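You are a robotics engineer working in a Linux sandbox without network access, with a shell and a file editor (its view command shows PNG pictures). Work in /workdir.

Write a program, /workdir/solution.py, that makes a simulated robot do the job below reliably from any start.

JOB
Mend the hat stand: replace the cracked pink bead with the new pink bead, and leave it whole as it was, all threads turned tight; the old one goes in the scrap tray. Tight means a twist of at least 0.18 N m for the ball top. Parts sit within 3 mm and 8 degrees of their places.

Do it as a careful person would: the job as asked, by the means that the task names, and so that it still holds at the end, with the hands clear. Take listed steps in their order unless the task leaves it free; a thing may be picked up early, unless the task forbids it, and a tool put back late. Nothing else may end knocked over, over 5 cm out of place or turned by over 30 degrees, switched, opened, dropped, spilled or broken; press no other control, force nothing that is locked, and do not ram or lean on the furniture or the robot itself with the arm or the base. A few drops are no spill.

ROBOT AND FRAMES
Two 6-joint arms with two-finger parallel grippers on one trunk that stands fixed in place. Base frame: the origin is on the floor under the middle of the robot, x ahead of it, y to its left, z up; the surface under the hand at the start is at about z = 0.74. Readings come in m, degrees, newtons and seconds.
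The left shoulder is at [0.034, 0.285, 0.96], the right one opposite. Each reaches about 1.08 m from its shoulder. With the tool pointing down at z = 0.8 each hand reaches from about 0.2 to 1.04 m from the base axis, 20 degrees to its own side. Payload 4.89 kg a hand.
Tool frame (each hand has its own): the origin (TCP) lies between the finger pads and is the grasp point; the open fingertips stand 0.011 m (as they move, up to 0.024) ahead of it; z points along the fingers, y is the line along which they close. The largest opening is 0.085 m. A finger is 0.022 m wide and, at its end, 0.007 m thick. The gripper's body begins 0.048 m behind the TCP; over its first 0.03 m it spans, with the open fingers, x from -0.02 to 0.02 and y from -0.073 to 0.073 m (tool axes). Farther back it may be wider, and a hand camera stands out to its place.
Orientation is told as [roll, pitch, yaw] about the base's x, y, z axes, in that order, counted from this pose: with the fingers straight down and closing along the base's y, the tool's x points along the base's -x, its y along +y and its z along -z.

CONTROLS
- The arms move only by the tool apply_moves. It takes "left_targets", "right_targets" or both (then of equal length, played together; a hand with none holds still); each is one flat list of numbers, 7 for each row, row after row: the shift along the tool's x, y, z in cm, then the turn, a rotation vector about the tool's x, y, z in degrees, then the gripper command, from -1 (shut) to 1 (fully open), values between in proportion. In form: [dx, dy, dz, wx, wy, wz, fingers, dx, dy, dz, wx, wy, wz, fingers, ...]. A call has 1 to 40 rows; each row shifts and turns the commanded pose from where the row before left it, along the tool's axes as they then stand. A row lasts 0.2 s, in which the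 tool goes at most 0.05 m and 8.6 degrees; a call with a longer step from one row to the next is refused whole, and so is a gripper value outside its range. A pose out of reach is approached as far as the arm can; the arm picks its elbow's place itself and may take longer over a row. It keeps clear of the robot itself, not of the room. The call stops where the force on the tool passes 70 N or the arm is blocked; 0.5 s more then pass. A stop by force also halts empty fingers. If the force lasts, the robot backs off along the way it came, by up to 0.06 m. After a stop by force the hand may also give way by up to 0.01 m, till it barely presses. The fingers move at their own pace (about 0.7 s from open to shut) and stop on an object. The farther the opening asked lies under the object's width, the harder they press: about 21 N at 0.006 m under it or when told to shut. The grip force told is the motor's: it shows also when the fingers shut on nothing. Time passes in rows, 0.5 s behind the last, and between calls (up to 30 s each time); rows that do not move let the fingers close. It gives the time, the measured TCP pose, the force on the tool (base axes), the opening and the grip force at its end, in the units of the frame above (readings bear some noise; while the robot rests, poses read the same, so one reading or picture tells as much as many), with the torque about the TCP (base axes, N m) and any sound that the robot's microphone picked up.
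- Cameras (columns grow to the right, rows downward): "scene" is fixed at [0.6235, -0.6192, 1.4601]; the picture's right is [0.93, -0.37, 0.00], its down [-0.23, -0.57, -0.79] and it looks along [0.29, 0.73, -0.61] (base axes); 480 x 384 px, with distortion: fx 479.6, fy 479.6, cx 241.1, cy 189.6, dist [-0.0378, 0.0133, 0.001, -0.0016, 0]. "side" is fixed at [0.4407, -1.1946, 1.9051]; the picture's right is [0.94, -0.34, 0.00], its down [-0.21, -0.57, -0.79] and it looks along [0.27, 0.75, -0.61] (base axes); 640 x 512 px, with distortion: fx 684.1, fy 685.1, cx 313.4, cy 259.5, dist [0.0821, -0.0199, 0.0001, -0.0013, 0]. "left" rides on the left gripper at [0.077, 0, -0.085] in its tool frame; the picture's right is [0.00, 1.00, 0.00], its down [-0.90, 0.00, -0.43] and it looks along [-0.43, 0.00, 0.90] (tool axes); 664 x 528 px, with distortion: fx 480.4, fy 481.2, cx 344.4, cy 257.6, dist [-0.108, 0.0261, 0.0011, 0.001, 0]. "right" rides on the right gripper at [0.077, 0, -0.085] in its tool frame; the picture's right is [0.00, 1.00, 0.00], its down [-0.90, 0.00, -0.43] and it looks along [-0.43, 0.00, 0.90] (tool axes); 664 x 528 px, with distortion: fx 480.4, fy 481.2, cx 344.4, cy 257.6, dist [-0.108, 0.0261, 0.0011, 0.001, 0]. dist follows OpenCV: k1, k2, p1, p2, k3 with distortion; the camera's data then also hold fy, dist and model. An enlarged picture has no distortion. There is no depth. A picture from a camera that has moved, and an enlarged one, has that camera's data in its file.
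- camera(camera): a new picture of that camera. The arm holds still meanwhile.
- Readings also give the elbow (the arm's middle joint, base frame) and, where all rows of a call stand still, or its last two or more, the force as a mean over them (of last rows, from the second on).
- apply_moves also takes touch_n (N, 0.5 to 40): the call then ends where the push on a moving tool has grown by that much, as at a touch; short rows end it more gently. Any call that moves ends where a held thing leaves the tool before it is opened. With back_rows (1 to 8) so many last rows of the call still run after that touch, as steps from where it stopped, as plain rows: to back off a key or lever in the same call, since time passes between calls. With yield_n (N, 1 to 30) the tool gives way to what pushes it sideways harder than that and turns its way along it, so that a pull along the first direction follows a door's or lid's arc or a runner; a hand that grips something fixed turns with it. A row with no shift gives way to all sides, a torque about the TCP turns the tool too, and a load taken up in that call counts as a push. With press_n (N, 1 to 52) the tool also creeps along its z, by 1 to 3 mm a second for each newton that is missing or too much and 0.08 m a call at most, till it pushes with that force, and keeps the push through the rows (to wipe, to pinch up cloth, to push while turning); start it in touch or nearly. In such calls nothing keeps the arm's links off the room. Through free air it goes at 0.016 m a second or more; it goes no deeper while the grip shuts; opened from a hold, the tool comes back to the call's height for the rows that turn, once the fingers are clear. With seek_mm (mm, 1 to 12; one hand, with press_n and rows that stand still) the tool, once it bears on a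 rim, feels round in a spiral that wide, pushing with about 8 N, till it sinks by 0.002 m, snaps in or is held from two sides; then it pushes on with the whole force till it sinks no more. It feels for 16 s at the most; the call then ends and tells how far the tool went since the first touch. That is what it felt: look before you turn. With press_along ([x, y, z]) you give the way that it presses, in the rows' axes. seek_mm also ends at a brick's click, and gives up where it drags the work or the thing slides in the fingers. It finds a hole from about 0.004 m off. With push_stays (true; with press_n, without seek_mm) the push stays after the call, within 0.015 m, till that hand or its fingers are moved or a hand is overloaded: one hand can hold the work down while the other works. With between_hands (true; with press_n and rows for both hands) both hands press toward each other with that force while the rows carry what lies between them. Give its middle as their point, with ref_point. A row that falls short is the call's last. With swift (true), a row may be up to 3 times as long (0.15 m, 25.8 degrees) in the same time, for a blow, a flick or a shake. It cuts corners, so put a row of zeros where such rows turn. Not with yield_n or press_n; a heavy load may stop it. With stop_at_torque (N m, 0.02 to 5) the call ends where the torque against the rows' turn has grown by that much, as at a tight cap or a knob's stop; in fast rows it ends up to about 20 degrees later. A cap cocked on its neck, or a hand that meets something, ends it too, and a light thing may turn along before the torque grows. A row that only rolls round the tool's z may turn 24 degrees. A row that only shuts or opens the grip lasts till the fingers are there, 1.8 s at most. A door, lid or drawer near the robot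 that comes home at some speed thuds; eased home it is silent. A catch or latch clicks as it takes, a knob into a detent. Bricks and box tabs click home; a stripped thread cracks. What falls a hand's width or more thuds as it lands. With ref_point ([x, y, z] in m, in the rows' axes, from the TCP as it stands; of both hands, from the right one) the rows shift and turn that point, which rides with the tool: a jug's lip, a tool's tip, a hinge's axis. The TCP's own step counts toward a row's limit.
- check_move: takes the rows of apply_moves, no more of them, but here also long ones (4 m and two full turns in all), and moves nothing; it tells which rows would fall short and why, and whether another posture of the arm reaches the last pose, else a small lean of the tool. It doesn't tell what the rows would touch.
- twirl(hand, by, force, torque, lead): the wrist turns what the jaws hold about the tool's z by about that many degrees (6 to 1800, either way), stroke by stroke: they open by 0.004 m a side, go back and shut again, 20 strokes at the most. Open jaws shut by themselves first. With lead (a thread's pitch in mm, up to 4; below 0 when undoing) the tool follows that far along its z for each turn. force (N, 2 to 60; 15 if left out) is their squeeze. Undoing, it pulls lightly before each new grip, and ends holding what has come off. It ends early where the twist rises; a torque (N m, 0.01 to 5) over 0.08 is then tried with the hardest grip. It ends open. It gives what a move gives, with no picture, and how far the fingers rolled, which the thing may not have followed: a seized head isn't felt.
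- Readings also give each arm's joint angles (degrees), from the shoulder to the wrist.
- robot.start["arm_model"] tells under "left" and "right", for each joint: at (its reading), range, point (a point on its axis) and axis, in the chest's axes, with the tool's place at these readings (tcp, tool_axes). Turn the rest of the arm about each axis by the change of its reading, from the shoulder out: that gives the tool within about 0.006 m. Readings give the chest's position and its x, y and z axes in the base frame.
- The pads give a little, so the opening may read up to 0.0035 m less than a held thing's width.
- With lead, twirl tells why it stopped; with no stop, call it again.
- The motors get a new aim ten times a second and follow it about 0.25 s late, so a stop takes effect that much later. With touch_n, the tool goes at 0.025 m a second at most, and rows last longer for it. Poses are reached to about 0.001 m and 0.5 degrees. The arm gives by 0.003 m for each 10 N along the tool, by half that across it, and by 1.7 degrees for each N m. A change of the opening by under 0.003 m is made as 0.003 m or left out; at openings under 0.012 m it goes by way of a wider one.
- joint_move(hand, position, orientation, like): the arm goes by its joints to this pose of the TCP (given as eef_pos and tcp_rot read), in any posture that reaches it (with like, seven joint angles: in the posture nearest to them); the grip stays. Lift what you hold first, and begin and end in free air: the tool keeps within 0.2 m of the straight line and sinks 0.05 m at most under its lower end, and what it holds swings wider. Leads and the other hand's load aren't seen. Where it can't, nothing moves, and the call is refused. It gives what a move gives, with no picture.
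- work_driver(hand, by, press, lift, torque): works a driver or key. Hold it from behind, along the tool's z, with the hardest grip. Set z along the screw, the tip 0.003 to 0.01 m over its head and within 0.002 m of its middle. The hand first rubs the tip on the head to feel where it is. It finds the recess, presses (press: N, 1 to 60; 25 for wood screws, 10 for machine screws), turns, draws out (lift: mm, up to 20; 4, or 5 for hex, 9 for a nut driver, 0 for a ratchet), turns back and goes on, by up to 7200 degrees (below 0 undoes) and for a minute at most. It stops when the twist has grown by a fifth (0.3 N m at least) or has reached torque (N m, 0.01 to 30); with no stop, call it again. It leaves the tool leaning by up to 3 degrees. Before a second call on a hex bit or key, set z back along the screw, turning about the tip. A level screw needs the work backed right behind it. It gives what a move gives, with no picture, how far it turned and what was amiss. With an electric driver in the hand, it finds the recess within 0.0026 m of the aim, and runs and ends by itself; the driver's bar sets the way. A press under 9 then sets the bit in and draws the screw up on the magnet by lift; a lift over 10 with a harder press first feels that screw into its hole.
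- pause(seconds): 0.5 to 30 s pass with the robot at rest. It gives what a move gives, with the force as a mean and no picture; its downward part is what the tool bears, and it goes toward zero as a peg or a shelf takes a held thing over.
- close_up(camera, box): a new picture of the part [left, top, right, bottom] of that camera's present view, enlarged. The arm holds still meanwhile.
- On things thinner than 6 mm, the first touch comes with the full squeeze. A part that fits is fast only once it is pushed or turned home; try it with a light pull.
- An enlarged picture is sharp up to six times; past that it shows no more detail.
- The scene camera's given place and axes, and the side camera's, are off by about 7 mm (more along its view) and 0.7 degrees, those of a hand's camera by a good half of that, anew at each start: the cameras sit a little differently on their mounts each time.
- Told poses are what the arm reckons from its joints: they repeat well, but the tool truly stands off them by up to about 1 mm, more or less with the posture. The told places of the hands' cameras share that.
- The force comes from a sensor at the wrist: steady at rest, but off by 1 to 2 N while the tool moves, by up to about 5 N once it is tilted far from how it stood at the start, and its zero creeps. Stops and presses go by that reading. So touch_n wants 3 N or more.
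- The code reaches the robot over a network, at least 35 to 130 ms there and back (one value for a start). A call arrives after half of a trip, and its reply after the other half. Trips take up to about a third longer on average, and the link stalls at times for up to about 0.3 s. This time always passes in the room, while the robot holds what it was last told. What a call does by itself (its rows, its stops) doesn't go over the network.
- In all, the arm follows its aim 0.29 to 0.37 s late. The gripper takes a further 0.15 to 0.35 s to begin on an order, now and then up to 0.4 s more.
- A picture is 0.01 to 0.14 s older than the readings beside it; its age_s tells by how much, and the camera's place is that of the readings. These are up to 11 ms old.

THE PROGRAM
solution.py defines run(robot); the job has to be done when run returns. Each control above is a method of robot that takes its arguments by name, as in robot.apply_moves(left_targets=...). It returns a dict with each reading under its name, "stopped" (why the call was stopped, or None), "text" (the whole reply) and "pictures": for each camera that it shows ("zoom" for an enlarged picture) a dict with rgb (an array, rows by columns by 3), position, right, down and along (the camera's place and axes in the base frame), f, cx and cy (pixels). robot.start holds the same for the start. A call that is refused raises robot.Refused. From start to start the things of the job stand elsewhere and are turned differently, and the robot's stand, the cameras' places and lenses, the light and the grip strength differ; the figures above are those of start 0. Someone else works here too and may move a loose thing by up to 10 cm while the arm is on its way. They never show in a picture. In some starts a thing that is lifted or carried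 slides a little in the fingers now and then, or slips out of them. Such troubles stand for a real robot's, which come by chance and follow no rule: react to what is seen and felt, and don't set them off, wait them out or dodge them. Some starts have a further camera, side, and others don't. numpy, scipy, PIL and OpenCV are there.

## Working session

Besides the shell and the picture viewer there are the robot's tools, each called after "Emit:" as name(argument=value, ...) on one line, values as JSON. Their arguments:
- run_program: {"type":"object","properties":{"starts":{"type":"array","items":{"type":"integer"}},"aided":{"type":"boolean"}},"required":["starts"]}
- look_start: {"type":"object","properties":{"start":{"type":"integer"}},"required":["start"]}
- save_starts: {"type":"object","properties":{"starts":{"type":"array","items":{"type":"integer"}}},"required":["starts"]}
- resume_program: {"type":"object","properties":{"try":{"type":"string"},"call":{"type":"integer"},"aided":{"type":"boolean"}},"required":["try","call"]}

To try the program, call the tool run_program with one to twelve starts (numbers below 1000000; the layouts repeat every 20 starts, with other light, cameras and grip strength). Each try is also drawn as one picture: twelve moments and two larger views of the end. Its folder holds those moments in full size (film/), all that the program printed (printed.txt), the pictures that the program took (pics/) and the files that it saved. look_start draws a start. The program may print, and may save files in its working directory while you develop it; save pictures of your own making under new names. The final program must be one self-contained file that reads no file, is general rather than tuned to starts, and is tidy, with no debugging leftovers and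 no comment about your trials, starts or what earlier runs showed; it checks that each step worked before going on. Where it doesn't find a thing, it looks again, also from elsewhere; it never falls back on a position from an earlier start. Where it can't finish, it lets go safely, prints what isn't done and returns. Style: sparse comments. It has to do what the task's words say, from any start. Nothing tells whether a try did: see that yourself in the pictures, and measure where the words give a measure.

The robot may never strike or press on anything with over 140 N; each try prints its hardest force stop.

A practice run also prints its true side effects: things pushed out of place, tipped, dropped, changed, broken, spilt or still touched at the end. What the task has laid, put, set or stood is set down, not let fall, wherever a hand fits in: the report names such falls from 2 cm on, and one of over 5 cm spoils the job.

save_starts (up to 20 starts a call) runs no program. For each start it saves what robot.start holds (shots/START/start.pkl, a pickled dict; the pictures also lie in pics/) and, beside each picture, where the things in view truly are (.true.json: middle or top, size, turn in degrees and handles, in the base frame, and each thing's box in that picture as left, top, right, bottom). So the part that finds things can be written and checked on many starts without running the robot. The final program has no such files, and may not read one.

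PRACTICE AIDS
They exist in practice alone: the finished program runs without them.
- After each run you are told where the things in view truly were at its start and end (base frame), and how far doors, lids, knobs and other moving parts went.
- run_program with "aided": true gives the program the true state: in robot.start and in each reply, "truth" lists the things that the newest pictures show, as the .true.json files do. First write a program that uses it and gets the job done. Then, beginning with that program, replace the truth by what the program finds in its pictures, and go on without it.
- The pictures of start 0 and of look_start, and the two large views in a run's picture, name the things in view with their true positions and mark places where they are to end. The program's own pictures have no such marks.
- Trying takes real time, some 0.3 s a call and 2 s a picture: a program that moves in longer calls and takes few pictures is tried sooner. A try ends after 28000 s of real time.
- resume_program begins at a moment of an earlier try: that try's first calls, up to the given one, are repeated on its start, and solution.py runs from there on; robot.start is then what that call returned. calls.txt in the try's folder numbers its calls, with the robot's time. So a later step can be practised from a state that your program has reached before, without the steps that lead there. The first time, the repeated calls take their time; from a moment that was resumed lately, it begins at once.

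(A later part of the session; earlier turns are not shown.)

```bash
cd /workdir && cat dev/b_find.py
```

```text
def frame(axis):
    first = circle(axis, 1)[0]
    return np.c_[first, np.cross(axis, first), axis]


def unhidden(view, contour, balls):
    """The part of a contour that none of these balls (x, y, z, radius) stands in front of."""
    points, normals = contour
    sight, seen = unit(points - view.eye), np.ones(len(points), bool)
    for ball in balls:
        seen &= (norm(np.cross(sight, ball[:3] - view.eye)) > ball[3] + 0.001) | (
            sight @ (ball[:3] - view.eye) > norm(points - view.eye))
    return points[seen], normals[seen]


def grid(middle, reach, step=0.0025):
    x, y = (np.arange(-r, r + step / 2, step) for r in np.broadcast_to(reach, 2))
    return middle + np.stack(np.meshgrid(x, y, [0.0], indexing="ij"), -1).reshape(-1, 3)


def balls_at(points, radius):
    points = np.reshape(points, (-1, 3))
    return np.c_[points, np.full(len(points), radius)]


def peaks(places, scores, least, count=3):
    found = []
    while len(found) < count and len(scores) and scores.max() > least:
        found.append(places[scores.argmax()])
        scores = np.where(norm(places - found[-1]) > 0.015, scores, 0)
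    return found


def pixels(view, place, length):
    return max(4, round(length * view.focal[0] / norm(place - view.eye)))


def spans_for(view, place, doubt=0.003):
    first = pixels(view, place, doubt)
    return first, max(3, first // 2), 3, 2


class Sighting(NamedTuple):
    share: float
    place: np.ndarray
    axis: np.ndarray


def best_of(sightings):
    return max(sightings, key=lambda sighting: sighting.share, default=None)


class Thing:
    """Something on the table; while it is lost, its place is the last that was known, if any."""
    place, axis, lost = None, UP, True


class Part(Thing):
    """A bead or the ball top. The seat is where its middle should lie in the tool's frame."""

    def __init__(self, name, colour, shape):
        self.name, self.colour, self.shape = name, colour, shape
        self.half, self.radius = shape[:, 0].max(), shape[:, 1].max()
        self.opening = 2 * self.radius + 0.014
        self.seat = np.array([-0.001, 0, 0.008]) if shape is BEAD else np.zeros(3)
        self.axis_known, self.fell, self.mistaken = True, False, []

    def balls(self):
        return balls_at(self.place, self.radius)

    def tilt(self, axis):
        return degrees_of(np.abs(axis[..., 2]) if self.shape is BEAD else axis[..., 2])

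    @property
    def upright(self):
        return self.axis_known and self.tilt(self.axis) < 10

    def slip(self):
        """A ball that fell may lie any way up; a bead that fell has to be set down anew, wherever it landed."""
        self.lost, self.axis, self.mistaken = True, UP, []
        self.axis_known = self.fell = self.shape is BEAD

    def rest_height(self, axis):
        return self.half if min(self.tilt(axis), self.tilt(-axis)) < 15 else self.radius

    def contour(self, view, place, axis):
        parts = [silhouette(view, self.shape, place, axis)]
        if self.shape is BEAD:
            for end in (axis, -axis):
                face, spokes = place + self.half * end, circle(end, 32)
                points, normals = rim(view, face, end, BEAD[0, 1], 32)
                facing = unit(view.eye - face) @ end
                seen = (facing > 0) | (dot(unit(view.eye - points), spokes + end) > 0.2)
                parts.append((points[seen], normals[seen]))
                if facing > 0.4:
                    parts.append(rim(view, face, end, 0.0058, 16))
        return join(parts)

    def likeness(self, view, places):
        """How much each place looks like this part's middle, by colour and by a round outline."""
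        scores, some = np.zeros(len(places)), np.flatnonzero(view.shows(places))
        spokes, colour = circle(unit(places[some] - view.eye), 20) * self.radius, view.colour(self.colour)
        inside = np.maximum(*(sample(colour, view.project(places[some, None] + k * spokes[:, ::2]))
                              for k in (0.6, 0.83))).mean(1)
        some, spokes, inside = some[inside > 0.3], spokes[inside > 0.3], inside[inside > 0.3]
        if not len(some):
            return scores
        middle, edge = view.project(places[some, None]), view.project(places[some, None] + spokes)
        blur = 0.05 * np.median(norm(edge - middle))
        gx, gy = (cv2.Sobel(cv2.GaussianBlur(view.tone, (0, 0), 0.5 * blur), -1, *d) * blur for d in ((1, 0), (0, 1)))
        tensor = np.stack([dot(gx, gx) - dot(gy, gy), 2 * dot(gx, gy), dot(gx, gx) + dot(gy, gy)], -1)
        along, across, total = np.moveaxis(sample(cv2.GaussianBlur(tensor, (0, 0), blur), edge), -1, 0)
        x, y = np.moveaxis(unit(edge - middle), -1, 0)
        roundness = ((x * x - y * y) * along + 2 * x * y * across) / (total + 0.05) * sample(view.open, edge)
        scores[some] = roundness.mean(1) * np.minimum(inside / 0.6, 1)
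        return scores

    def measure(self, views, place, axis, tilt=1e-4, cover=()):
        def contour(view, place, turn):
            return unhidden(view, self.contour(view, place, turn[:, 2]), cover)

        leeway = [0.005] * 3 + [tilt if self.shape is BEAD else 1e-4] * 3
        place, turn, share = fit(views, contour, place, frame(axis), leeway, spans_for(views[0], place))
        return Sighting(share, place, turn[:, 2])

    def stands_out(self, view, found, cover):
        """Whether the hue changes to the part's own all round its outline, as it does not at a shadow's edge."""
        points, normals = unhidden(view, silhouette(view, self.shape, found.place, found.axis, 32), cover)
        inner, outer = (view.project(points + k * normals)[view.shows(points)] for k in (-0.003, 0.003))
        if len(inner) < 18:
            return False
        hue = np.dstack([view.red, view.blue])
        steps = (norm(sample(hue, inner) - sample(hue, outer)) > 0.15) & (sample(view.colour(self.colour), inner) > 0.3)
        return self.shape is BALL or steps.mean() > 0.72

    def match(self, view, guess, cover):
        """Fit the part from ever more first guesses until one does well: upright, then lying."""
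        axis = self.axis if self.shape is BALL else UP
        rounds = [[(guess + aside, axis, 1e-4) for aside in radius * circle(UP, count)]
                  for radius, count in ((0, 1), (0.0025, 6), (0.005, 8))]
        if self.shape is BEAD:
            higher = guess + 0.005 * (view.eye - guess) / (view.eye - guess)[2]
            rounds += [[(higher, unit(heading(a) + slope * UP), 0.3) for a in range(0, last, 30)]
                       for slope, last in ((0, 180), (0.55, 360), (0.25, 360), (1.8, 360))]
        best = Sighting(0.0, guess, axis)
        for starts in rounds:
            if best.share < 0.8:
                fits = [self.measure([view], *start, cover) for start in starts]
                best = best_of([best] + [found for found in fits if found.share > max(best.share, 0.62) and abs(
                    found.place[2] - guess[2]) < 0.015 and self.stands_out(view, found, cover)])
        return best

    def find(self, view, layers, cover=()):
        """The part, standing or lying, if its middle is at a place in one of these layers."""
        best = Sighting(0.0, None, UP)
        for places in layers:
            for guess in peaks(places, self.likeness(view, places), 0.35 if self.shape is BEAD else 0.55):
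                best = best_of([best, self.match(view, guess, cover)])
                if best.share > 0.78:
                    return best
        return best if best.share else None


def find_hole(view, middle):
    """The direction of the ball's threaded hole, if this view shows it."""
    sight = unit(view.eye - middle)
    ways = np.concatenate([np.cos(a) * sight + np.sin(a) * circle(sight, int(1 + 200 * np.sin(a)))
                           for a in np.radians(np.arange(0, 69, 1.5))])
    mouths, spokes = middle + BALL[-1, 0] * ways[:, None], circle(ways, 10)
    light = view.tone.mean(2)
    inner, outer = (view.project(mouths + r * spokes) for r in (0.0028, 0.0056))
    depth = np.sort(sample(light, outer) - sample(light, inner), axis=1)[:, 1] * sample(view.open, outer).min(1)
    if depth.max() < 0.45:
        return None
    return unit(ways[(depth > 0.6 * depth.max()) & (ways @ ways[depth.argmax()] > 0.98)].sum(0))


class Stand(Thing):
    """The foot and its rod, with the parts on it from the bottom up; lift is how far the ball is unscrewed."""
    name = "hat stand"

    def __init__(self, stack):
        self.stack, self.lift = stack, 0.0

    @property
    def tip(self):
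        return self.place + UP * ROD_HEIGHT

    def distance(self, points):
        return norm((points - self.place)[..., :2])

    def height(self, part):
        """The height of a part's middle, where it is on the rod or would come to be."""
        below = self.stack.index(part) if part in self.stack else len(self.stack)
        if part.shape is BALL:
            return FOOT_HEIGHT + 8 * BEAD[-1, 0] + part.half + self.lift
        return FOOT_HEIGHT + (2 * below + 1) * part.half

    def seat(self, part):
        return self.place + UP * self.height(part)

    def balls(self, skip=()):
        rings = [self.place + UP * FOOT_HEIGHT / 2 + r * circle(UP, count) for r, count in ((0.048, 24), (0.03, 12))]
        rod = np.linspace(self.place + UP * 0.09, self.tip - UP * 0.003, 12)
        return np.concatenate([balls_at(np.concatenate(rings), FOOT_HEIGHT / 2), balls_at(rod, 0.005),
                               *(balls_at(self.seat(part), part.radius) for part in self.stack if part not in skip)])

    def contour(self, view, foot, _):
        balls = [balls_at(foot + UP * self.height(part), part.radius)[0] for part in self.stack]
        contours = [rim(view, foot + UP * (FOOT_HEIGHT - 0.0015), UP, FOOT_RADIUS, 32)]
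        if self.stack[-1].shape is BEAD:
            contours.append(silhouette(view, ROD, foot + UP * ROD_HEIGHT, UP, 32))
        contours = [unhidden(view, contour, balls) for contour in contours]
        for k, part in enumerate(self.stack):
            contours.append(unhidden(view, part.contour(view, balls[k][:3], UP), balls[k + 1:]))
        return join(contours)

    def find(self, view, middle, reach, rise):
        places, top = grid(middle, reach), UP * self.height(self.stack[-1])
        scores = sum(part.likeness(view, places + UP * self.height(part)) for part in self.stack if part.colour)
        sightings = []
        for foot in peaks(places, scores, 0.3) + [middle] * (not self.lost):
            for doubt in (0.006, 0.002):
                foot, _, share = fit([view], self.contour, np.r_[foot[:2], middle[2]], np.eye(3),
                                     [0.004, 0.004, rise] + [1e-4] * 3, spans_for(view, foot + top, doubt), near=1.6)
            if share > 0.58 and view.shows(foot + top):
                sightings.append(Sighting(share, self.pinpoint(view, foot), UP))
        return best_of(sightings)

    def pinpoint(self, view, foot):
        """Beads sit loosely, so a near view goes by the rod's flat end; the foot's rim tells the camera's lean."""
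        tip = foot + UP * ROD_HEIGHT
        if self.stack[-1].shape is BALL or norm(tip - view.eye) > 0.18 or not view.shows(tip):
            return foot
        beads = [np.r_[foot + UP * self.height(part), part.radius] for part in self.stack]

        def contour(view, place, turn):
            end, axis = place + turn @ (tip - view.tcp), turn[:, 2]
            edge = rim(view, end - axis * (ROD_HEIGHT - FOOT_HEIGHT + 0.0015), axis, FOOT_RADIUS, 48)
            return join([rim(view, end, axis, ROD[-1, 1], 32), unhidden(view, edge, beads)])

        place, turn, share = fit([view], contour, view.tcp, np.eye(3), [0.002, 0.002, 0.0002, 0.01, 0.01, 1e-4],
                                 (5, 3, 2, 2))
        return foot + (place - view.tcp) @ turn * [1, 1, 0] if share > 0.65 else foot


class Tray(Thing):
    """The scrap tray: the middle of its underside, and the way its long side runs."""
    name = "scrap tray"

    @property
    def turn(self):
        return np.c_[self.axis, np.cross(UP, self.axis), UP]

    @staticmethod
    def sides(place, turn, count, corner):
        for k, sign in itertools.product((0, 1), (1, -1)):
            run = np.linspace(-1, 1, count)[:, None] * (TRAY_HALF[1 - k] - corner) * turn[:, 1 - k]
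            yield place + sign * TRAY_HALF[k] * turn[:, k] + run, turn[:, 1 - k], sign * turn[:, k]

    def balls(self):
        return np.concatenate([balls_at(points + UP * (TRAY_HEIGHT - 0.003) - 0.001 * facing, 0.003)
                               for points, _, facing in self.sides(self.place, self.turn, 14, 0.002)])

    def holds(self, places):
        return np.all(np.abs((places - self.place) @ self.turn)[..., :2] < TRAY_HALF - 0.005, axis=-1)

    def contour(self, view, place, turn):
        parts = []
        for points, run, facing in self.sides(place, turn, 12, 0.008):
            if (view.eye - points[0]) @ facing < 0:
                points = points + UP * TRAY_HEIGHT
            normals = lines(view, points, run)[1]
            parts.append((points, normals * np.sign(normals @ facing)[:, None]))
        return join(parts)

    def match(self, view, guess, yaw):
        """The place near the guess where all four sides are best seen as dark against a lighter ground."""
        points, normals = self.contour(view, guess, spin(UP * np.radians(yaw)))
        shifts = grid(np.zeros(3), 0.024, 0.0015)
        inner, outer = (sample(view.tone[..., 1], view.project(points + k * normals + shifts[:, None]))
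                        for k in (-0.0015, 0.002))
        sides = np.tanh(np.maximum(outer - inner, 0) / 0.4).reshape(len(shifts), 4, -1).mean(2)
        scores = 0.75 * sides.mean(1) + 0.25 * sides.min(1)
        return Sighting(scores.max(), guess + shifts[scores.argmax()], heading(yaw))

    def find(self, view, middle, reach):
        step, size = 0.002, 2 * TRAY_HALF
        places = grid(middle + UP * TRAY_HEIGHT / 2, reach, step)
        rows = len(np.unique(places[:, 0]))
        grey = (sample(view.colour("grey"), view.project(places)) > 0.5).reshape(rows, -1).astype(np.uint8)
        grey = cv2.morphologyEx(grey, cv2.MORPH_OPEN, np.ones((2, 2), np.uint8))
        for outline in cv2.findContours(grey, cv2.RETR_EXTERNAL, cv2.CHAIN_APPROX_SIMPLE)[0]:
            corners = cv2.boxPoints(cv2.minAreaRect(outline))[:, ::-1] * step
            sides = np.diff(corners[:3], axis=0)
            if np.any(np.abs(np.sort(norm(sides))[::-1] - size - 0.015) > 0.03):
                continue
            guess = np.r_[places[0, :2] + corners.mean(0), middle[2]]
            found = best_of(self.match(view, guess, bearing(sides[0]) + quarter + angle)
                            for quarter, angle in itertools.product((0, 90), range(-12, 13, 3)))
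            points = self.contour(view, found.place, spin(UP * np.radians(bearing(found.axis))))[0]
            if found.share > 0.6 and view.shows(points).mean() > 0.85:
                return found
        return None


class Bench:
    """What is known of the things on the table."""

    def __init__(self):
        self.cracked, self.new = Part("cracked pink bead", "pink", BEAD), Part("new pink bead", "pink", BEAD)
        self.teal, self.ball = Part("teal bead", "teal", BEAD), Part("ball top", "wood", BALL)
        self.stand = Stand([Part("white bead", None, BEAD), Part("yellow bead", "yellow", BEAD),
                            self.cracked, self.teal, self.ball])
        self.tray, self.loose = Tray(), [self.new]
        self.level, self.level_known = TABLE_MIDDLE[2], False
        self.spots = None

    @property
    def things(self):
        return [self.stand, self.tray, *self.loose]

    @property
    def known(self):
        return [thing for thing in self.things if not thing.lost]

    @property
    def missing(self):
        return [thing for thing in self.things if thing.lost]

    @property
    def scrapped(self):
        return self.cracked in self.known and self.tray in self.known and self.tray.holds(self.cracked.place)

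    @property
    def safe_side(self):
        """Where parts pass on and off the rod, so that one that falls rolls against the tray or along the board.

        A tray close to the foot is no help, since the part would bounce off its rim.
        """
        to_tray = (self.tray.place - self.stand.place) * [1, 1, 0]
        return unit(to_tray) if norm(to_tray) > 0.17 else heading(np.copysign(102, -to_tray[1]))

    def where(self, part):
        return self.stand.seat(part) if part in self.stand.stack else part.place

    def take(self, part):
        (self.loose if part in self.loose else self.stand.stack).remove(part)

    def lose(self, thing):
        if thing in self.loose:
            thing.mistaken = thing.mistaken[-1:] + [thing.place]
        thing.lost = True
        return Setback(f"the {thing.name} is not where it was")

    def room(self, balls, skip=()):
        """For each set of balls, the least gap to the things on the table and to what stands behind them."""
        if self.stand.place is None:
            return np.ones(len(balls))
        others = np.concatenate([self.stand.balls(skip)] + [thing.balls() for thing in self.known
                                                            if thing not in (self.stand, *skip)])
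        gaps = (cdist(balls[..., :3].reshape(-1, 3), others[:, :3]) - others[:, 3]).min(1).reshape(len(balls), -1)
        behind = self.stand.place[0] + 0.2 + 0.3 * (balls[..., 2] - self.level) - balls[..., 0]
        return (np.minimum(gaps, behind) - balls[..., 3]).min(1)

    def find(self, view, thing):
        """Look for a thing round its place or, if it is lost, all over the table."""
        middle, reach = (TABLE_MIDDLE, TABLE_REACH) if thing.lost else (thing.place, 0.115)
        middle = np.r_[middle[:2], self.level]
        if thing is self.stand:
            return thing.find(view, middle, reach, 0.0002 if self.level_known else 0.008)
        if self.stand.lost:
            return None
        if thing is self.tray:
            return thing.find(view, middle, np.add(reach, 0.08))
        places = grid(middle + UP * thing.half, reach)
        others = [np.r_[self.where(other), other.radius] for other in self.stand.stack + self.known
                  if isinstance(other, Part) and other is not thing]
        for other in [other[:3] for other in others] + thing.mistaken * thing.lost:
            places = places[norm(np.cross(unit(places - view.eye), other - view.eye)) > 0.023]
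        support = FOOT_HEIGHT * (self.stand.distance(places) < FOOT_RADIUS)
        layers = [places + np.outer(support, UP), places - UP * BOARD_THICKNESS]
        if not self.tray.lost:
            layers[0][self.tray.holds(places), 2] += TRAY_FLOOR
            layers.append(places[norm(places - self.tray.place) < 0.08] + UP * TRAY_HEIGHT)
        return thing.find(view, layers, others)

    def put(self, thing, found):
        if thing is self.tray and thing.place is not None:
            for part in self.loose:
                if not part.lost and thing.holds(part.place):
                    part.place = part.place + (found.place - thing.place) * [1, 1, 0]
        if thing is self.ball and (thing.lost or norm(found.place - thing.place) > 0.008):
            thing.axis_known = False
        thing.place, thing.axis, thing.lost = found.place, found.axis, False
        if thing is self.stand and not self.level_known:
            self.level = found.place[2]

    def notice(self, view, wanted=None):
        """Follow things that were moved and measure the wanted one anew. True if that one was seen."""
        seen = False
        for thing in self.known:
            found = self.find(view, thing)
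            if found and (thing is wanted or found.share > 0.78 and norm((found.place - thing.place)[:2]) > 0.012):
                self.put(thing, found)
                seen |= thing is wanted
        hole = find_hole(view, self.ball.place) if seen and wanted is self.ball else None
        if hole is not None:
            self.ball.axis, self.ball.axis_known = -hole, True
        return seen

    def seek(self, view):
        """Look for the missing things; a part that slipped may also have stayed on the rod."""
        for thing in self.missing:
            if thing in self.loose and not self.stand.lost and self.on_rod(view, thing):
                self.loose.remove(thing)
                self.stand.stack.append(thing)
                thing.axis, thing.axis_known = UP, True
                continue
            found = self.find(view, thing)
            if found:
                self.put(thing, found)

    def on_rod(self, view, part):
        seat = self.stand.seat(part)
        if part.shape is BALL and len(self.stand.stack) < 4:
            return False
        found = part.find(view, [grid(seat, 0.01)])
        return found is not None and norm(found.place - seat) < 0.012

    def map_board(self, views):
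        """Note the places on the work board, each with its distance from the board's edge and from clutter."""
        step = 0.005
        places = grid(self.stand.place, (0.2, 0.5), step)
        bare = np.zeros(len(places), bool)
        for view in views:
            hue = sample(cv2.GaussianBlur(view.red + 0.6 * view.blue, (0, 0), 2), view.project(places))
            shown = view.shows(places)
            around = shown & (np.abs(norm(places - self.stand.place) - 0.135) < 0.065)
            if around.sum() > 100:
                bare |= shown & (hue < np.median(hue[around]) + 0.03)
        bare = cv2.medianBlur(bare.reshape(len(np.unique(places[:, 0])), -1).astype(np.uint8), 3)
        margin = step * cv2.distanceTransform(np.pad(bare, 1), cv2.DIST_L2, 3)[1:-1, 1:-1]
        self.spots = np.c_[places[:, :2], margin.ravel()]

    def free_spot(self, part, hands):
        """A place on the board where a part can wait: clear of the rest, near the stand, in reach of these hands."""
        places = self.spots[:, :2]
        away = places - self.stand.place[:2]
        merit = 4 * np.minimum(self.spots[:, 2] - 0.045, 0) - 0.1 * norm(away) - 0.15 * np.abs(away[:, 0] + 0.03)
        for thing in self.known:
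            if thing is not part:
                merit += 2 * np.minimum(norm(places - thing.place[:2]) - (0.11 if thing in self.loose else 0.14), 0)
        for hand in hands:
            merit += 3 * np.minimum((0.92 if part.shape is BEAD else 0.84) - norm(places - hand.shoulder[:2]), 0)
        return np.r_[places[merit.argmax()], self.level]
```

```bash
cd /workdir && sed -n 1,340p dev/d_job.py
```

```text
class Turner:
    """Turns the ball on the rod, stroke by stroke. The way is 1 to unscrew it and -1 to screw it on.

    The hand presses down as it turns, which keeps the loose foot from turning along.
    """

    def __init__(self, hands, bench, way):
        self.stand, self.ball, self.way = bench.stand, bench.ball, way
        top = self.stand.tip + UP * (self.ball.half + 0.006)
        # Near the end of its reach the hand has to lean, which leaves room for short strokes only.
        styles = [(0, 150)] + [(p, 60) for p in range(-5, -36, -5)] + [(p, 30) for p in (-25, -30, -35)]
        hands = sorted(hands, key=lambda hand: norm(top - hand.shoulder))
        for (self.pitch, self.sweep), self.hand in itertools.product(styles, hands):
            self.azimuth = self.hand.azimuth(top)
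            if self.hand.slack(Pose(top, self.azimuth + self.sweep * np.array([-1, 0, 1]), self.pitch)).min() > 0:
                break
        else:
            raise Setback("the ball top is out of reach")
        self.rate = 8 if self.pitch else 24
        self.start_yaw = self.azimuth - way * self.sweep
        self.most_strokes = 1800 // self.sweep
        self.bias = np.zeros(3)

    def follow(self, middle):
        self.stand.place = np.r_[middle[:2], self.stand.place[2]]
        self.stand.lift += middle[2] - self.stand.seat(self.ball)[2]

    def look_from(self, yaw):
        """Turn the open fingers round the ball to this yaw and measure the ball between them."""
        middle = self.stand.seat(self.ball)
        if abs(yaw - self.hand.pose.yaw) > 1:
            self.hand.twist(yaw - self.hand.pose.yaw, self.rate)
        self.hand.settle(Pose(middle, yaw, self.pitch), 0.0008)
        view = self.hand.view(self.hand.picture())
        found = self.hand.spot(view, self.ball, middle + self.bias, UP)
        if not found:
            raise Setback("the ball top is not between the fingers")
        return view, found.place

    def centre(self):
        """Views from three sides cancel the camera's error, and so tell how large it is."""
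        self.bias = np.zeros(3)
        views, places = zip(*(self.look_from(self.azimuth + self.way * k * self.sweep) for k in (1, 0, -1)))
        middle = self.ball.measure(views, np.mean(places, 0), UP).place
        self.bias = np.mean([view.axes @ (place - middle) for view, place in zip(views, places)], 0) @ views[-1].axes
        self.follow(middle)

    def release(self):
        self.hand.set_opening(self.ball.opening)
        self.follow(self.look_from(self.start_yaw)[1] - self.bias)

    def grip(self):
        self.hand.settle(Pose(self.stand.seat(self.ball), self.start_yaw, self.pitch))
        self.hand.tare()
        self.hand.close_on(self.ball)

    def stroke(self, angle, rate, **options):
        before = self.hand.pose.yaw
        stopped = self.hand.twist(self.way * angle, rate, self.way * angle / 360 * THREAD_LEAD, **options)
        self.stand.lift += (self.hand.pose.yaw - before) / 360 * THREAD_LEAD
        return stopped

    def comes_off(self):
        """Try the ball with a light pull."""
        self.hand.bear(0)
        self.hand.nudge(UP * 0.003)
        if self.hand.push > -3:
            return True
        self.hand.nudge(-UP * 0.003)
        return False

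    def unscrew(self):
        """Ends holding the ball, free of the thread."""
        for count in range(self.most_strokes):
            self.grip()
            if count == 0:
                for force in (14, 22, 30):
                    self.hand.bear(force)
                    self.stroke(18, 4)
                    if self.hand.torque < 0.25:
                        break
            self.hand.bear(4)
            self.stroke(self.azimuth + self.sweep - self.hand.pose.yaw, self.rate)
            if self.stand.lift > THREAD_LENGTH - 0.0005 and self.comes_off():
                return
            self.release()
        raise Setback("the ball top does not come off")

    def tighten(self):
        """Turn in small steps until the twist is high enough. False if the ball is not down yet."""
        before = 0.0
        for force in range(10, 20):
            self.hand.bear(force)
            self.stroke(4, 2)
            if min(before, self.hand.torque) > TIGHT:
                return True
            before = self.hand.torque
        return False

    def screw_home(self):
        seated = False
        for _ in range(self.most_strokes):
            self.grip()
            if seated:
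                seated, tight = False, self.tighten()
            else:
                near = self.stand.lift < 0.0025
                self.hand.bear(9 if near else 4)
                seated, tight = self.stroke(2 * self.sweep, 8 if near else self.rate, stop_at_torque=0.1), False
            self.release()
            if tight:
                return
        raise Setback("the ball top does not get tight")


class Job:
    def __init__(self, robot):
        self.robot, self.readings, self.bench = robot, dict(robot.start), Bench()
        self.stand, self.tray = self.bench.stand, self.bench.tray
        self.hands = [Hand(robot, side, self.readings) for side in ("left", "right")]
        self.active, self.tight, self.checked = None, False, False
        self.trying, self.shunned = None, []

    # Getting about

    def travel(self, hand, goal):
        """Take a hand to a pose, straight or over the things on the table, with the other hand at rest."""
        if self.active not in (None, hand):
            self.travel(self.active, self.active.rest)
        self.active = hand
        routes = (self.gated_routes(hand, goal) if hand.load else []) + self.routes(hand, hand.pose, goal)
        margins = []
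        for route in routes:
            margins.append(self.margin(hand, route))
            if margins[-1] >= 0:
                break
        if max(margins) < -0.012:
            raise Setback(f"the {hand.side} hand finds no clear way")
        hand.move(*routes[np.argmax(margins)], step=0.025 if hand.load else 0.035)
        hand.settle(goal, 0.003)
        self.active = None if goal is hand.rest else hand

    def routes(self, hand, start, goal):
        """Ways from one pose to another, the best first."""
        top = self.bench.level + ROD_HEIGHT + (0.1 if self.bench.ball in self.stand.stack else 0.065)

        def raised(pose, pull, upright):
            inward = unit((hand.shoulder - pose.place) * [1, 1, 0])
            above = pose.shifted(pull * inward + UP * max(top - pose.place[2], 0))
            return [above] + [above._replace(pitch=0.0)] * upright

        pulls = sorted(itertools.product((0, 0.04, 0.1, 0.2), repeat=2), key=sum)
        routes = [raised(start, first, upright) + raised(goal, last, upright)[::-1] + [goal]
                  for upright, (first, last) in itertools.product((False, True), pulls)]
        if norm(goal.place - start.place) < 0.25 or min(start.place[2], goal.place[2]) > self.bench.level + 0.15:
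            routes.insert(0, [goal])
        if not hand.load:
            return routes
        routes.append([start.shifted(UP * max(goal.place[2] - start.place[2], 0)), goal])
        return sorted(routes + self.low_routes(hand, start, goal), key=lambda route: self.exposure([start, *route]))

    def gated_routes(self, hand, goal):
        """Ways on which a held part leaves the rod, or comes to it, on the safe side."""
        start = hand.pose
        leaving, arriving = (self.stand.distance(pose.point(hand.seat)) < 0.015 for pose in (start, goal))
        if leaving == arriving:
            return []
        end = start if leaving else goal
        try:
            gate = self.viewpoint(hand, end.point(hand.seat) + 0.07 * self.bench.safe_side, hand.seat, *end[1:])
        except Setback:
            return []
        if leaving:
            return [[gate, *route] for route in self.routes(hand, gate, goal)]
        return [[gate, goal]] if norm(gate.place - start.place) < 0.08 else []

    def low_routes(self, hand, start, goal):
        """Ways that keep a held part close over the board, round the stand's front, and climb only beside it."""
        def ramp(pose, aside, height):
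            held = pose.point(hand.seat)
            down = UP * (self.bench.level + hand.load.half + height - held[2])
            if self.stand.distance(held) > 0.1 or down[2] > -0.05:
                return [pose.shifted(down)]
            out = (self.stand.place + aside - held) * [1, 1, 0]
            return [pose.shifted(unit(out) * max(0.085 - self.stand.distance(held), 0)), pose.shifted(out + down)]

        asides = [radius * heading(angle) for radius in (0.11, 0.15, 0.2) for angle in range(80, 281, 25)]
        fronts = [self.stand.place + radius * heading(angle) for radius in (0.13, 0.19) for angle in (140, 180, 220)]
        routes = []
        for aside, first, last in itertools.product(asides, *[(CARRY_HEIGHT, 0.045, 0.075)] * 2):
            down, up = ramp(start, aside, first), ramp(goal, aside, last)[::-1]
            halfway = Pose(*((a + b) / 2 for a, b in zip(down[-1], up[0])))
            vias = [[]] + [[halfway.shifted((front - halfway.place) * [1, 1, 0])] for front in fronts]
            routes += [down + via + up + [goal] for via in vias]
        return routes

    def exposure(self, poses):
        """A route's length, weighted by the square of how far a held part would fall."""
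        places = np.array([pose.place for pose in poses])
        weights = (places[:, 2] - self.bench.level) ** 2
        return norm(np.diff(places, axis=0)) @ (weights[1:] + weights[:-1])

    def margin(self, hand, route):
        """By how much a route keeps the gap it should: 20 mm, or less close to its two ends."""
        legs = [between(a, b, 0.008) for a, b in zip([hand.pose, *route], route)]
        path = Pose(*map(np.concatenate, zip(*legs)))
        room, slack = self.bench.room(hand.balls(path)), hand.slack(path)
        gaps = [room[end] - 0.002 + 0.15 * norm(path.place - path.place[end]) for end in (0, -1)]
        if slack.min() < min(slack[0], 0) - 0.001 or room.min() < min(room[0], room[-1], 0.003) - 0.002:
            return -1.0
        return (room - np.minimum(np.minimum(*gaps), 0.02)).min()

    def withdraw(self, hand):
        """Take the open fingers away from what stands between them."""
        pose = hand.pose
        ways = [pose.shifted(pose.turn @ way) for way in ((0, 0, -0.08), (0.06, 0, -0.005), (-0.06, 0, -0.005))]
        margins = [self.margin(hand, [way]) - 0.01 * k for k, way in enumerate(ways)]
        hand.move(ways[np.argmax(margins)], step=0.02)

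    def viewpoint(self, hand, point, offset, yaw, pitch):
        """The free pose nearest to this yaw and pitch that has the point at an offset in the tool's frame."""
        yaws, pitches = map(np.ravel, np.meshgrid(np.r_[yaw, hand.azimuth(point) + YAWS], np.r_[pitch, -45, PITCHES]))
        poses = aimed(point, np.array(offset), yaws, pitches)
        free = (hand.slack(poses) > 0.002) & (self.bench.room(hand.balls(poses)) > 0.008)
        if not free.any():
            raise Setback(f"the {hand.side} hand cannot get near enough")
        return poses.at(np.where(free, np.abs(yaws - yaw) / 4 + np.abs(pitches - pitch), np.inf).argmin())

    def nearest(self, point):
        return min(self.hands, key=lambda hand: norm(point - hand.shoulder))

    # Looking

    def views(self):
        """Views of the table: from the resting hands, from the fixed cameras, then from closer by."""
        for hand in sorted(self.hands, key=lambda hand: hand is not self.active):
            hand.opening = 0.085
            self.travel(hand, hand.rest)
            yield hand.look()
        for camera in ("scene", "side"):
            if camera in self.robot.start["pictures"]:
                yield View(self.robot.camera(camera=camera)["pictures"][camera])
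        for hand, (x, y) in itertools.product(self.hands, ((0.85, 0.1), (0.85, 0.45), (0.55, 0.45), (0.55, 0.1))):
            point = np.array([x, y * hand.sign, self.bench.level])
            yaw = hand.azimuth(point) + 160 * hand.sign
            if self.attempt(lambda: self.travel(hand, self.viewpoint(hand, point, (0, 0, 0.36), yaw, 25))):
                yield hand.look()

    def find_missing(self):
        views = []
        for view in self.views():
            views.append(view)
            for seen in views[::-1] if self.bench.spots is None else [view]:
                self.bench.seek(seen)
            if self.bench.spots is None and len(views) > 1 and not self.stand.lost:
                self.bench.map_board(views[:2])
            if not self.bench.missing and self.bench.spots is not None:
                return
        for part in self.bench.loose:
            part.mistaken = []
        raise Setback("cannot see the " + " nor the ".join(thing.name for thing in self.bench.missing))

    def calibrate(self):
        for hand in self.hands:
            pictures = [self.robot.start["pictures"][hand.side]]
            for goal in (hand.rest, hand.rest.shifted([0.05, -0.1 * hand.sign, -0.05]), hand.rest):
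                self.travel(hand, goal)
                pictures.append(hand.picture())
                if hand.calibrate(pictures):
                    break

    def inspect(self, hand, thing, pose):
        """Measure a thing from a pose. True if it was about where it had been thought to be."""
        before = thing.place
        for turn in (0, 30, -30):
            nearby = aimed(before, (before - pose.place) @ pose.turn, pose.yaw + turn, pose.pitch)
            if hand.slack(nearby) > 0:
                self.travel(hand, nearby.back(abs(turn) / 1000) if hand.slack(nearby.back(0.03)) > 0 else nearby)
                if self.bench.notice(hand.look(), thing):
                    return norm(thing.place - before) < 0.012
        raise self.bench.lose(thing)

    def look_at(self, thing, hand):
        point = self.stand.tip - UP * 0.06 if thing is self.stand else thing.place
        self.inspect(hand, thing, self.viewpoint(hand, point, (0, 0, 0.2), hand.azimuth(point), -25))

    def examine(self, part):
        """Learn which way up a part lies: from above and, while the ball's hole is hidden, from three sides."""
        hand = self.nearest(part.place)
        for yaw, pitch in ((160 * hand.sign, 25), (100 * hand.sign, -35), (0, -35), (-100 * hand.sign, -35)):
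            yaw += hand.azimuth(part.place)
            self.inspect(hand, part, self.viewpoint(hand, part.place, (0, 0, 0.07), yaw, pitch))
            if part.axis_known:
                break

    # Planning grips

    def options(self, hand, part, point, seat, pitches=PITCHES):
        """The poses in which a hand can hold a part at a point, and how good each is."""
        azimuth, on_rod = hand.azimuth(point), self.stand.distance(point) < 0.01
        yaws, pitches = map(np.ravel, np.meshgrid(azimuth + YAWS, pitches))
        poses = aimed(point, seat, yaws, pitches)
        rise = self.stand.tip[2] + part.half + 0.03 - point[2] if on_rod else 0.05
        ways = [poses.back(d) for d in (0, 0.02, 0.05, 0.08)] + [poses.shifted(UP * rise * k) for k in (0.5, 1)]
        skip = [part] + self.stand.stack * int(on_rod)
        slack = np.min([hand.slack(way) for way in ways], 0)
        bodies = [hand.balls(way, part.opening) for way in ways] + [hand.balls(poses, 2 * part.radius)]
        room = np.min([self.bench.room(balls, skip) for balls in bodies], 0)
        lean = poses.turn[:, :, 2] @ heading(azimuth)
        merit = (np.minimum(room, 0.012) + 0.2 * np.minimum(room, 0.03) + 0.1 * np.minimum(slack, 0.03) + 0.005 * lean
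                 - 2e-4 * np.abs(pitches - 35) - 5e-6 * np.abs(yaws - hand.pose.yaw))
        if on_rod and part not in self.stand.stack:
            merit += 0.02 * np.cos(np.radians(yaws - bearing(self.bench.safe_side)))
        usable = (slack > 0.003) & (room > -0.001)
        return poses.at(usable), merit[usable]

    @staticmethod
    def misses(part, axes, ends, want):
        """The angles from the wanted axis for a part that is held with each of the axes, at each of the ends."""
        cosines = axes @ (want @ ends.turn).T
        return degrees_of(np.abs(cosines) if part.shape is BEAD else cosines)

    def plan_grip(self, part, goal, want, hands, pitches):
        """The hand and the pose to take a part in, so that it can be set down at the goal the wanted way up."""
        plans = []
        for hand in hands:
            starts, merit = self.options(hand, part, self.bench.where(part), part.seat, pitches)
            if not len(merit):
                continue
            axes = part.axis @ starts.turn
            if part.shape is BEAD:
                merit -= 10 * (np.abs(axes[:, 1]) > 0.6)
            for other, failed in self.shunned:
                merit -= 0.05 * (other is hand) * (np.hypot(starts.yaw - failed.yaw, starts.pitch - failed.pitch) < 35)
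            if goal is not None:
                ends, end_merit = self.options(hand, part, goal, part.seat)
                costs = 0.002 * self.misses(part, axes, ends, want) + 1e-5 * np.abs(starts.yaw[:, None] - ends.yaw)
                merit += (end_merit - costs).max(1, initial=-1)
```

```bash
cd /workdir && sed -n 341,700p dev/d_job.py
```

```text
            plans.append((merit.max() + 0.004 * (hand is self.active), hand, starts.at(merit.argmax())))
        if not plans:
            raise Setback(f"no hand can get at the {part.name}")
        return max(plans, key=lambda plan: plan[0])[1:]

    def plan_end(self, hand, point, want=UP):
        ends, merit = self.options(hand, hand.load, point, hand.seat)
        if not len(merit):
            raise Setback(f"the {hand.side} hand cannot take the {hand.load.name} to its place")
        return ends.at((merit - 0.002 * self.misses(hand.load, hand.load_axis, ends, want)).argmax())

    # Taking and leaving parts

    def reach_in(self, hand, part, grip):
        """Bring the open fingers round a part and centre them on it by sight."""
        def around(place):
            # A part on the bare table is taken higher up, as the board's edge may lie under a fingertip.
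            height = max(place[2], self.bench.level + part.half)
            return aimed(np.r_[place[:2], height], part.seat, grip.yaw, grip.pitch)

        found = Sighting(1.0, self.bench.where(part), part.axis)
        if hand.move(around(found.place), step=0.02, touch_n=7):
            raise Setback(f"the fingers met something on the way to the {part.name}")
        for _ in range(3):
            guess, found = found.place, hand.spot(hand.view(hand.picture()), part, found.place, found.axis)
            if not found:
                raise Setback(f"the {part.name} is not between the fingers")
            hand.settle(around(found.place), 0.0005)
            if norm(found.place - guess) < 0.004:
                break
        return found

    def fetch(self, part, goal, want=UP, hands=None, pitches=PITCHES):
        """Take a part up, clear of the rod or the board, and return the hand that has it."""
        on_rod, upright, looked = part in self.stand.stack, part.upright, None
        for _ in range(6):
            hand, grip = self.trying = self.plan_grip(part, goal, want, hands or self.hands, pitches)
            if part.shape is BALL and upright and not part.upright:
                raise Setback(f"the {part.name} has rolled")
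            if looked is hand and np.hypot(grip.yaw - hand.pose.yaw, grip.pitch - hand.pose.pitch) < 25:
                break
            hand.opening = part.opening
            looked = hand if self.inspect(hand, self.stand if on_rod else part, grip.back(0.08)) else None
        else:
            raise Setback(f"the {part.name} does not stay in its place")
        self.travel(hand, grip.back(0.06))
        found = self.reach_in(hand, part, grip)
        hand.close_on(part)
        self.trying, self.shunned = None, []
        self.carry(hand, part, found)
        return hand

    def carry(self, hand, part, found):
        hand.hold(part, found)
        self.bench.take(part)
        self.lift(hand)

    def lift(self, hand):
        on_rod = self.stand.distance(hand.held) < 0.015
        height = (self.stand.tip[2] + 0.014 if on_rod else self.bench.level + CARRY_HEIGHT) + hand.load.half
        for _ in range(3):
            if hand.held[2] > height - 0.004:
                return
            point, pose = np.r_[hand.held[:2], height], hand.pose
            straight = pose.shifted(point - hand.held)
            hand.move(straight if hand.slack(straight) > 0 else self.viewpoint(hand, point, hand.seat, *pose[1:]),
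                      step=0.01)
            hand.look()
        raise Setback(f"the {hand.load.name} does not come up")

    def set_down(self, hand, floor, want=UP, hover=CARRY_HEIGHT):
        part = hand.load
        grip = self.plan_end(hand, floor + UP * part.half, want)
        self.travel(hand, grip.shifted(UP * hover))
        hand.look()
        point = floor + UP * part.rest_height(hand.turn @ hand.load_axis)
        for height, step in ((0.008, 0.005), (-0.016, 0.002)):
            if hand.move(aimed(point + UP * height, hand.seat, grip.yaw, grip.pitch), step=step, touch_n=4):
                break
        else:
            raise Setback(f"the {part.name} finds nothing to stand on")
        if hand.held[2] > point[2] + 0.006:
            raise Setback(f"something is in the way of the {part.name}")
        hand.let_go()
        if part.tilt(part.axis) < 18:
            part.axis = UP
        self.bench.loose.append(part)
        self.withdraw(hand)
        self.inspect(hand, part, hand.pose)

    def parking(self, part, hand):
        return self.bench.free_spot(part, [hand, self.nearest(self.destination(part))])

    def destination(self, part):
        return self.tray.place + UP * (TRAY_FLOOR + part.half) if part is self.bench.cracked else self.stand.seat(part)

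    def park(self, hand, want=UP):
        self.set_down(hand, self.parking(hand.load, hand), want)

    def sight_rod(self, hand, plan):
        """Look past the held part at the rod, from beside the pose that the plan gives for it."""
        for _ in range(4):
            grip = plan()
            x, y, _ = -self.bench.safe_side @ grip.turn
            offset = np.r_[0.06 * unit(np.r_[max(x, 0.1), y]), 0.042] if hand.load.shape is BALL else (0.05, 0, 0.052)
            if self.inspect(hand, self.stand, self.viewpoint(hand, self.stand.tip, hand.seat + offset, *grip[1:])):
                return grip
        raise Setback("the hat stand does not stay in its place")

    def thread(self, hand, plan, within, **touch):
        """Lower the held part over the rod's tip. True once it is seated."""
        part = hand.load
        for miss in np.r_[np.zeros((2, 3)), 0.002 * circle(UP, 4)]:
            _, yaw, pitch = self.sight_rod(hand, plan)
            over = self.stand.tip + UP * part.half + miss
            self.travel(hand, self.viewpoint(hand, over + UP * 0.016, hand.seat, yaw, pitch))
            hand.look()
            if part.tilt(orient(yaw, pitch) @ hand.load_axis) > 5:
                raise Setback(f"the {part.name} sits askew in the fingers")
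            if hand.slack(aimed(over + UP * 0.004, hand.seat, yaw, pitch)) < -0.002:
                raise Setback(f"the {part.name} sits too low in the fingers")
            hand.settle(aimed(over + UP * 0.004, hand.seat, yaw, pitch))
            hand.tare()
            seat = self.stand.seat(part) + miss
            hand.move(aimed(seat - UP * 0.005, hand.seat, yaw, pitch), **touch)
            hand.look()
            if hand.held[2] < seat[2] + within:
                return True
            self.lift(hand)
        return False

    def reach_ball(self, way):
        ball = self.bench.ball
        for _ in range(4):
            turner = Turner(self.hands, self.bench, way)
            hand, middle = turner.hand, self.stand.seat(ball)
            hand.opening = ball.opening
            if self.inspect(hand, self.stand, self.viewpoint(hand, middle, (0, 0, 0.085), turner.azimuth, -35)):
                self.travel(hand, self.viewpoint(hand, self.stand.seat(ball), (0, 0, 0.06), turner.azimuth, -30))
                turner.follow(self.reach_in(hand, ball, Pose(middle, turner.azimuth, turner.pitch)).place)
                return turner
        raise Setback("the hat stand does not stay in its place")

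    # The steps

    def take_ball_off(self):
        turner = self.reach_ball(1)
        turner.centre()
        if not self.bench.level_known:
            self.stand.place, self.stand.lift = self.stand.place + UP * self.stand.lift, 0.0
            self.bench.level, self.bench.level_known = self.stand.place[2], True
        self.tight = False
        turner.unscrew()
        self.stand.lift = THREAD_LENGTH
        self.carry(turner.hand, turner.ball, Sighting(1.0, turner.hand.pose.place, UP))
        self.park(turner.hand)

    def take_bead_off(self):
        part = self.stand.stack[-1]
        part.fell = False
        self.park(self.fetch(part, self.parking(part, self.nearest(self.stand.place)) + UP * part.half))

    def scrap(self):
        part = self.bench.cracked
        fell, part.fell = part.fell, False
        self.look_at(self.tray, self.plan_grip(part, self.destination(part), UP, self.hands, PITCHES)[0])
        if fell or not self.bench.scrapped:
            hand = self.fetch(part, self.destination(part))
            self.set_down(hand, self.tray.place + UP * TRAY_FLOOR, hover=TRAY_HEIGHT + 0.012)

    def stand_up(self, part):
        """Turn a part that has rolled back upright. A ball whose hole is hidden is turned to show it."""
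        self.examine(part)
        if not part.upright:
            hand, want = self.nearest(part.place), UP
            if not part.axis_known:
                part.axis, want = UP, heading(hand.azimuth(part.place) + 40 * hand.sign)
            self.park(self.fetch(part, self.parking(part, hand) + UP * part.radius, want), want)

    def put_bead_on(self, part):
        hand = self.fetch(part, self.stand.seat(part))
        if not self.thread(hand, lambda: self.plan_end(hand, self.stand.seat(part)), 0.004, step=0.003, touch_n=9):
            raise Setback(f"the {part.name} does not go on the rod")
        hand.let_go()
        part.axis = UP
        self.stand.stack.append(part)
        self.withdraw(hand)
        self.inspect(hand, self.stand, hand.pose)

    def put_ball_on(self):
        ball, turner = self.bench.ball, Turner(self.hands, self.bench, -1)
        hand, pitch = turner.hand, turner.pitch
        if not len(self.options(hand, ball, ball.place, ball.seat, [pitch])[1]):
            return self.park(self.fetch(ball, self.parking(ball, hand) + UP * ball.half))
        self.fetch(ball, None, hands=[hand], pitches=[pitch])
        self.stand.lift = THREAD_LENGTH

        def plan():
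            nonlocal turner
            turner = Turner([hand], self.bench, -1)
            if turner.pitch < pitch:
                raise Setback("the ball top needs another grip")
            if turner.pitch > pitch:
                turner.pitch, turner.sweep, turner.start_yaw, turner.rate = pitch, 30, turner.azimuth + 30, 8
            return Pose(self.stand.tip, turner.start_yaw, pitch)

        if not self.thread(hand, plan, 0.0015, step=0.001, touch_n=5):
            ball.axis_known = False
            raise Setback("the ball top does not go on the rod")
        hand.bear(5)
        turner.stroke(2 * turner.sweep, 8, pivot=hand.seat)
        if turner.comes_off():
            raise Setback("the thread of the ball top does not take")
        hand.let_go()
        self.stand.stack.append(ball)
        turner.follow(ball.place)
        self.screw_home(turner)

    def screw_home(self, turner):
        turner.centre()
        turner.screw_home()
        self.withdraw(turner.hand)
        self.tight = True

    def check(self):
        """Look the finished work over."""
        for thing in (self.stand, self.tray):
            self.look_at(thing, self.nearest(thing.place))
        self.examine(self.bench.cracked)
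        self.checked = True

    def next_step(self):
        bench, stack = self.bench, self.stand.stack
        whole = stack[:2] + [bench.new, bench.teal, bench.ball]
        if bench.missing or bench.spots is None:
            return self.find_missing
        if stack != whole[:len(stack)] or stack[-1].fell or self.tight and self.stand.lift > 0.0025:
            if stack[-1] is bench.ball:
                return self.take_ball_off
            return self.scrap if stack[-1] is bench.cracked else self.take_bead_off
        if bench.cracked.fell or not bench.scrapped:
            return self.scrap
        if stack != whole:
            part = whole[len(stack)]
            if not part.upright:
                return lambda: self.stand_up(part)
            return self.put_ball_on if part is bench.ball else lambda: self.put_bead_on(part)
        if not self.tight:
            return lambda: self.screw_home(self.reach_ball(-1))
        return None if self.checked else self.check

    def recover(self):
        """After a setback: set down what is still held, note what slipped away, and get the fingers clear."""
        if self.trying:
            self.shunned.append(self.trying)
        hand, self.trying = self.active, None
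        if hand is None:
            return
        part, hand.load = hand.load, None
        hand.pause(2)
        if part and hand.gripping():
            hand.load = part
            hand.look()
            self.lift(hand)
            return self.park(hand)
        if part:
            part.slip()
            self.bench.loose.append(part)
        hand.set_opening(max(hand.opening, 0.07))
        if self.bench.room(hand.balls(between(hand.pose, hand.pose, 1))).min() < 0.03:
            self.withdraw(hand)

    def finish(self):
        """Leave nothing in the fingers and take the hand away."""
        hand = self.active
        if hand and hand.load:
            hand.move(hand.pose.shifted(UP * (self.bench.level - hand.held[2])), step=0.003, touch_n=5)
            hand.let_go()
            self.withdraw(hand)
        if hand:
            self.travel(hand, hand.rest)

    def undone(self):
        bench, stack = self.bench, self.stand.stack
        return [text for done, text in ((bench.scrapped, "the cracked bead is not in the scrap tray"),
                                        (stack[2:3] == [bench.new], "the new bead is not on the stand"),
                                        (stack[3:4] == [bench.teal], "the teal bead is not in its place"),
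                                        (self.tight, "the ball top is not screwed back on")) if not done]

    def attempt(self, action):
        try:
            action()
            return True
        except (Setback, self.robot.Refused) as setback:
            print(f"Setback: {setback}")
            return False

    def run(self):
        self.attempt(self.calibrate)
        failures = in_a_row = 0
        while failures < MOST_SETBACKS and in_a_row < 5 and self.readings["clock"] < MOST_SECONDS:
            step = self.next_step()
            if step is None:
                break
            if self.attempt(step):
                in_a_row = 0
            else:
                failures, in_a_row = failures + 1, in_a_row + 1
                any(self.attempt(self.recover) for _ in range(3))
        self.attempt(self.finish)
        undone = self.undone()
        print("Not done: " + "; ".join(undone) if undone else "The hat stand is mended.")


def run(robot):
    Job(robot).run()
```

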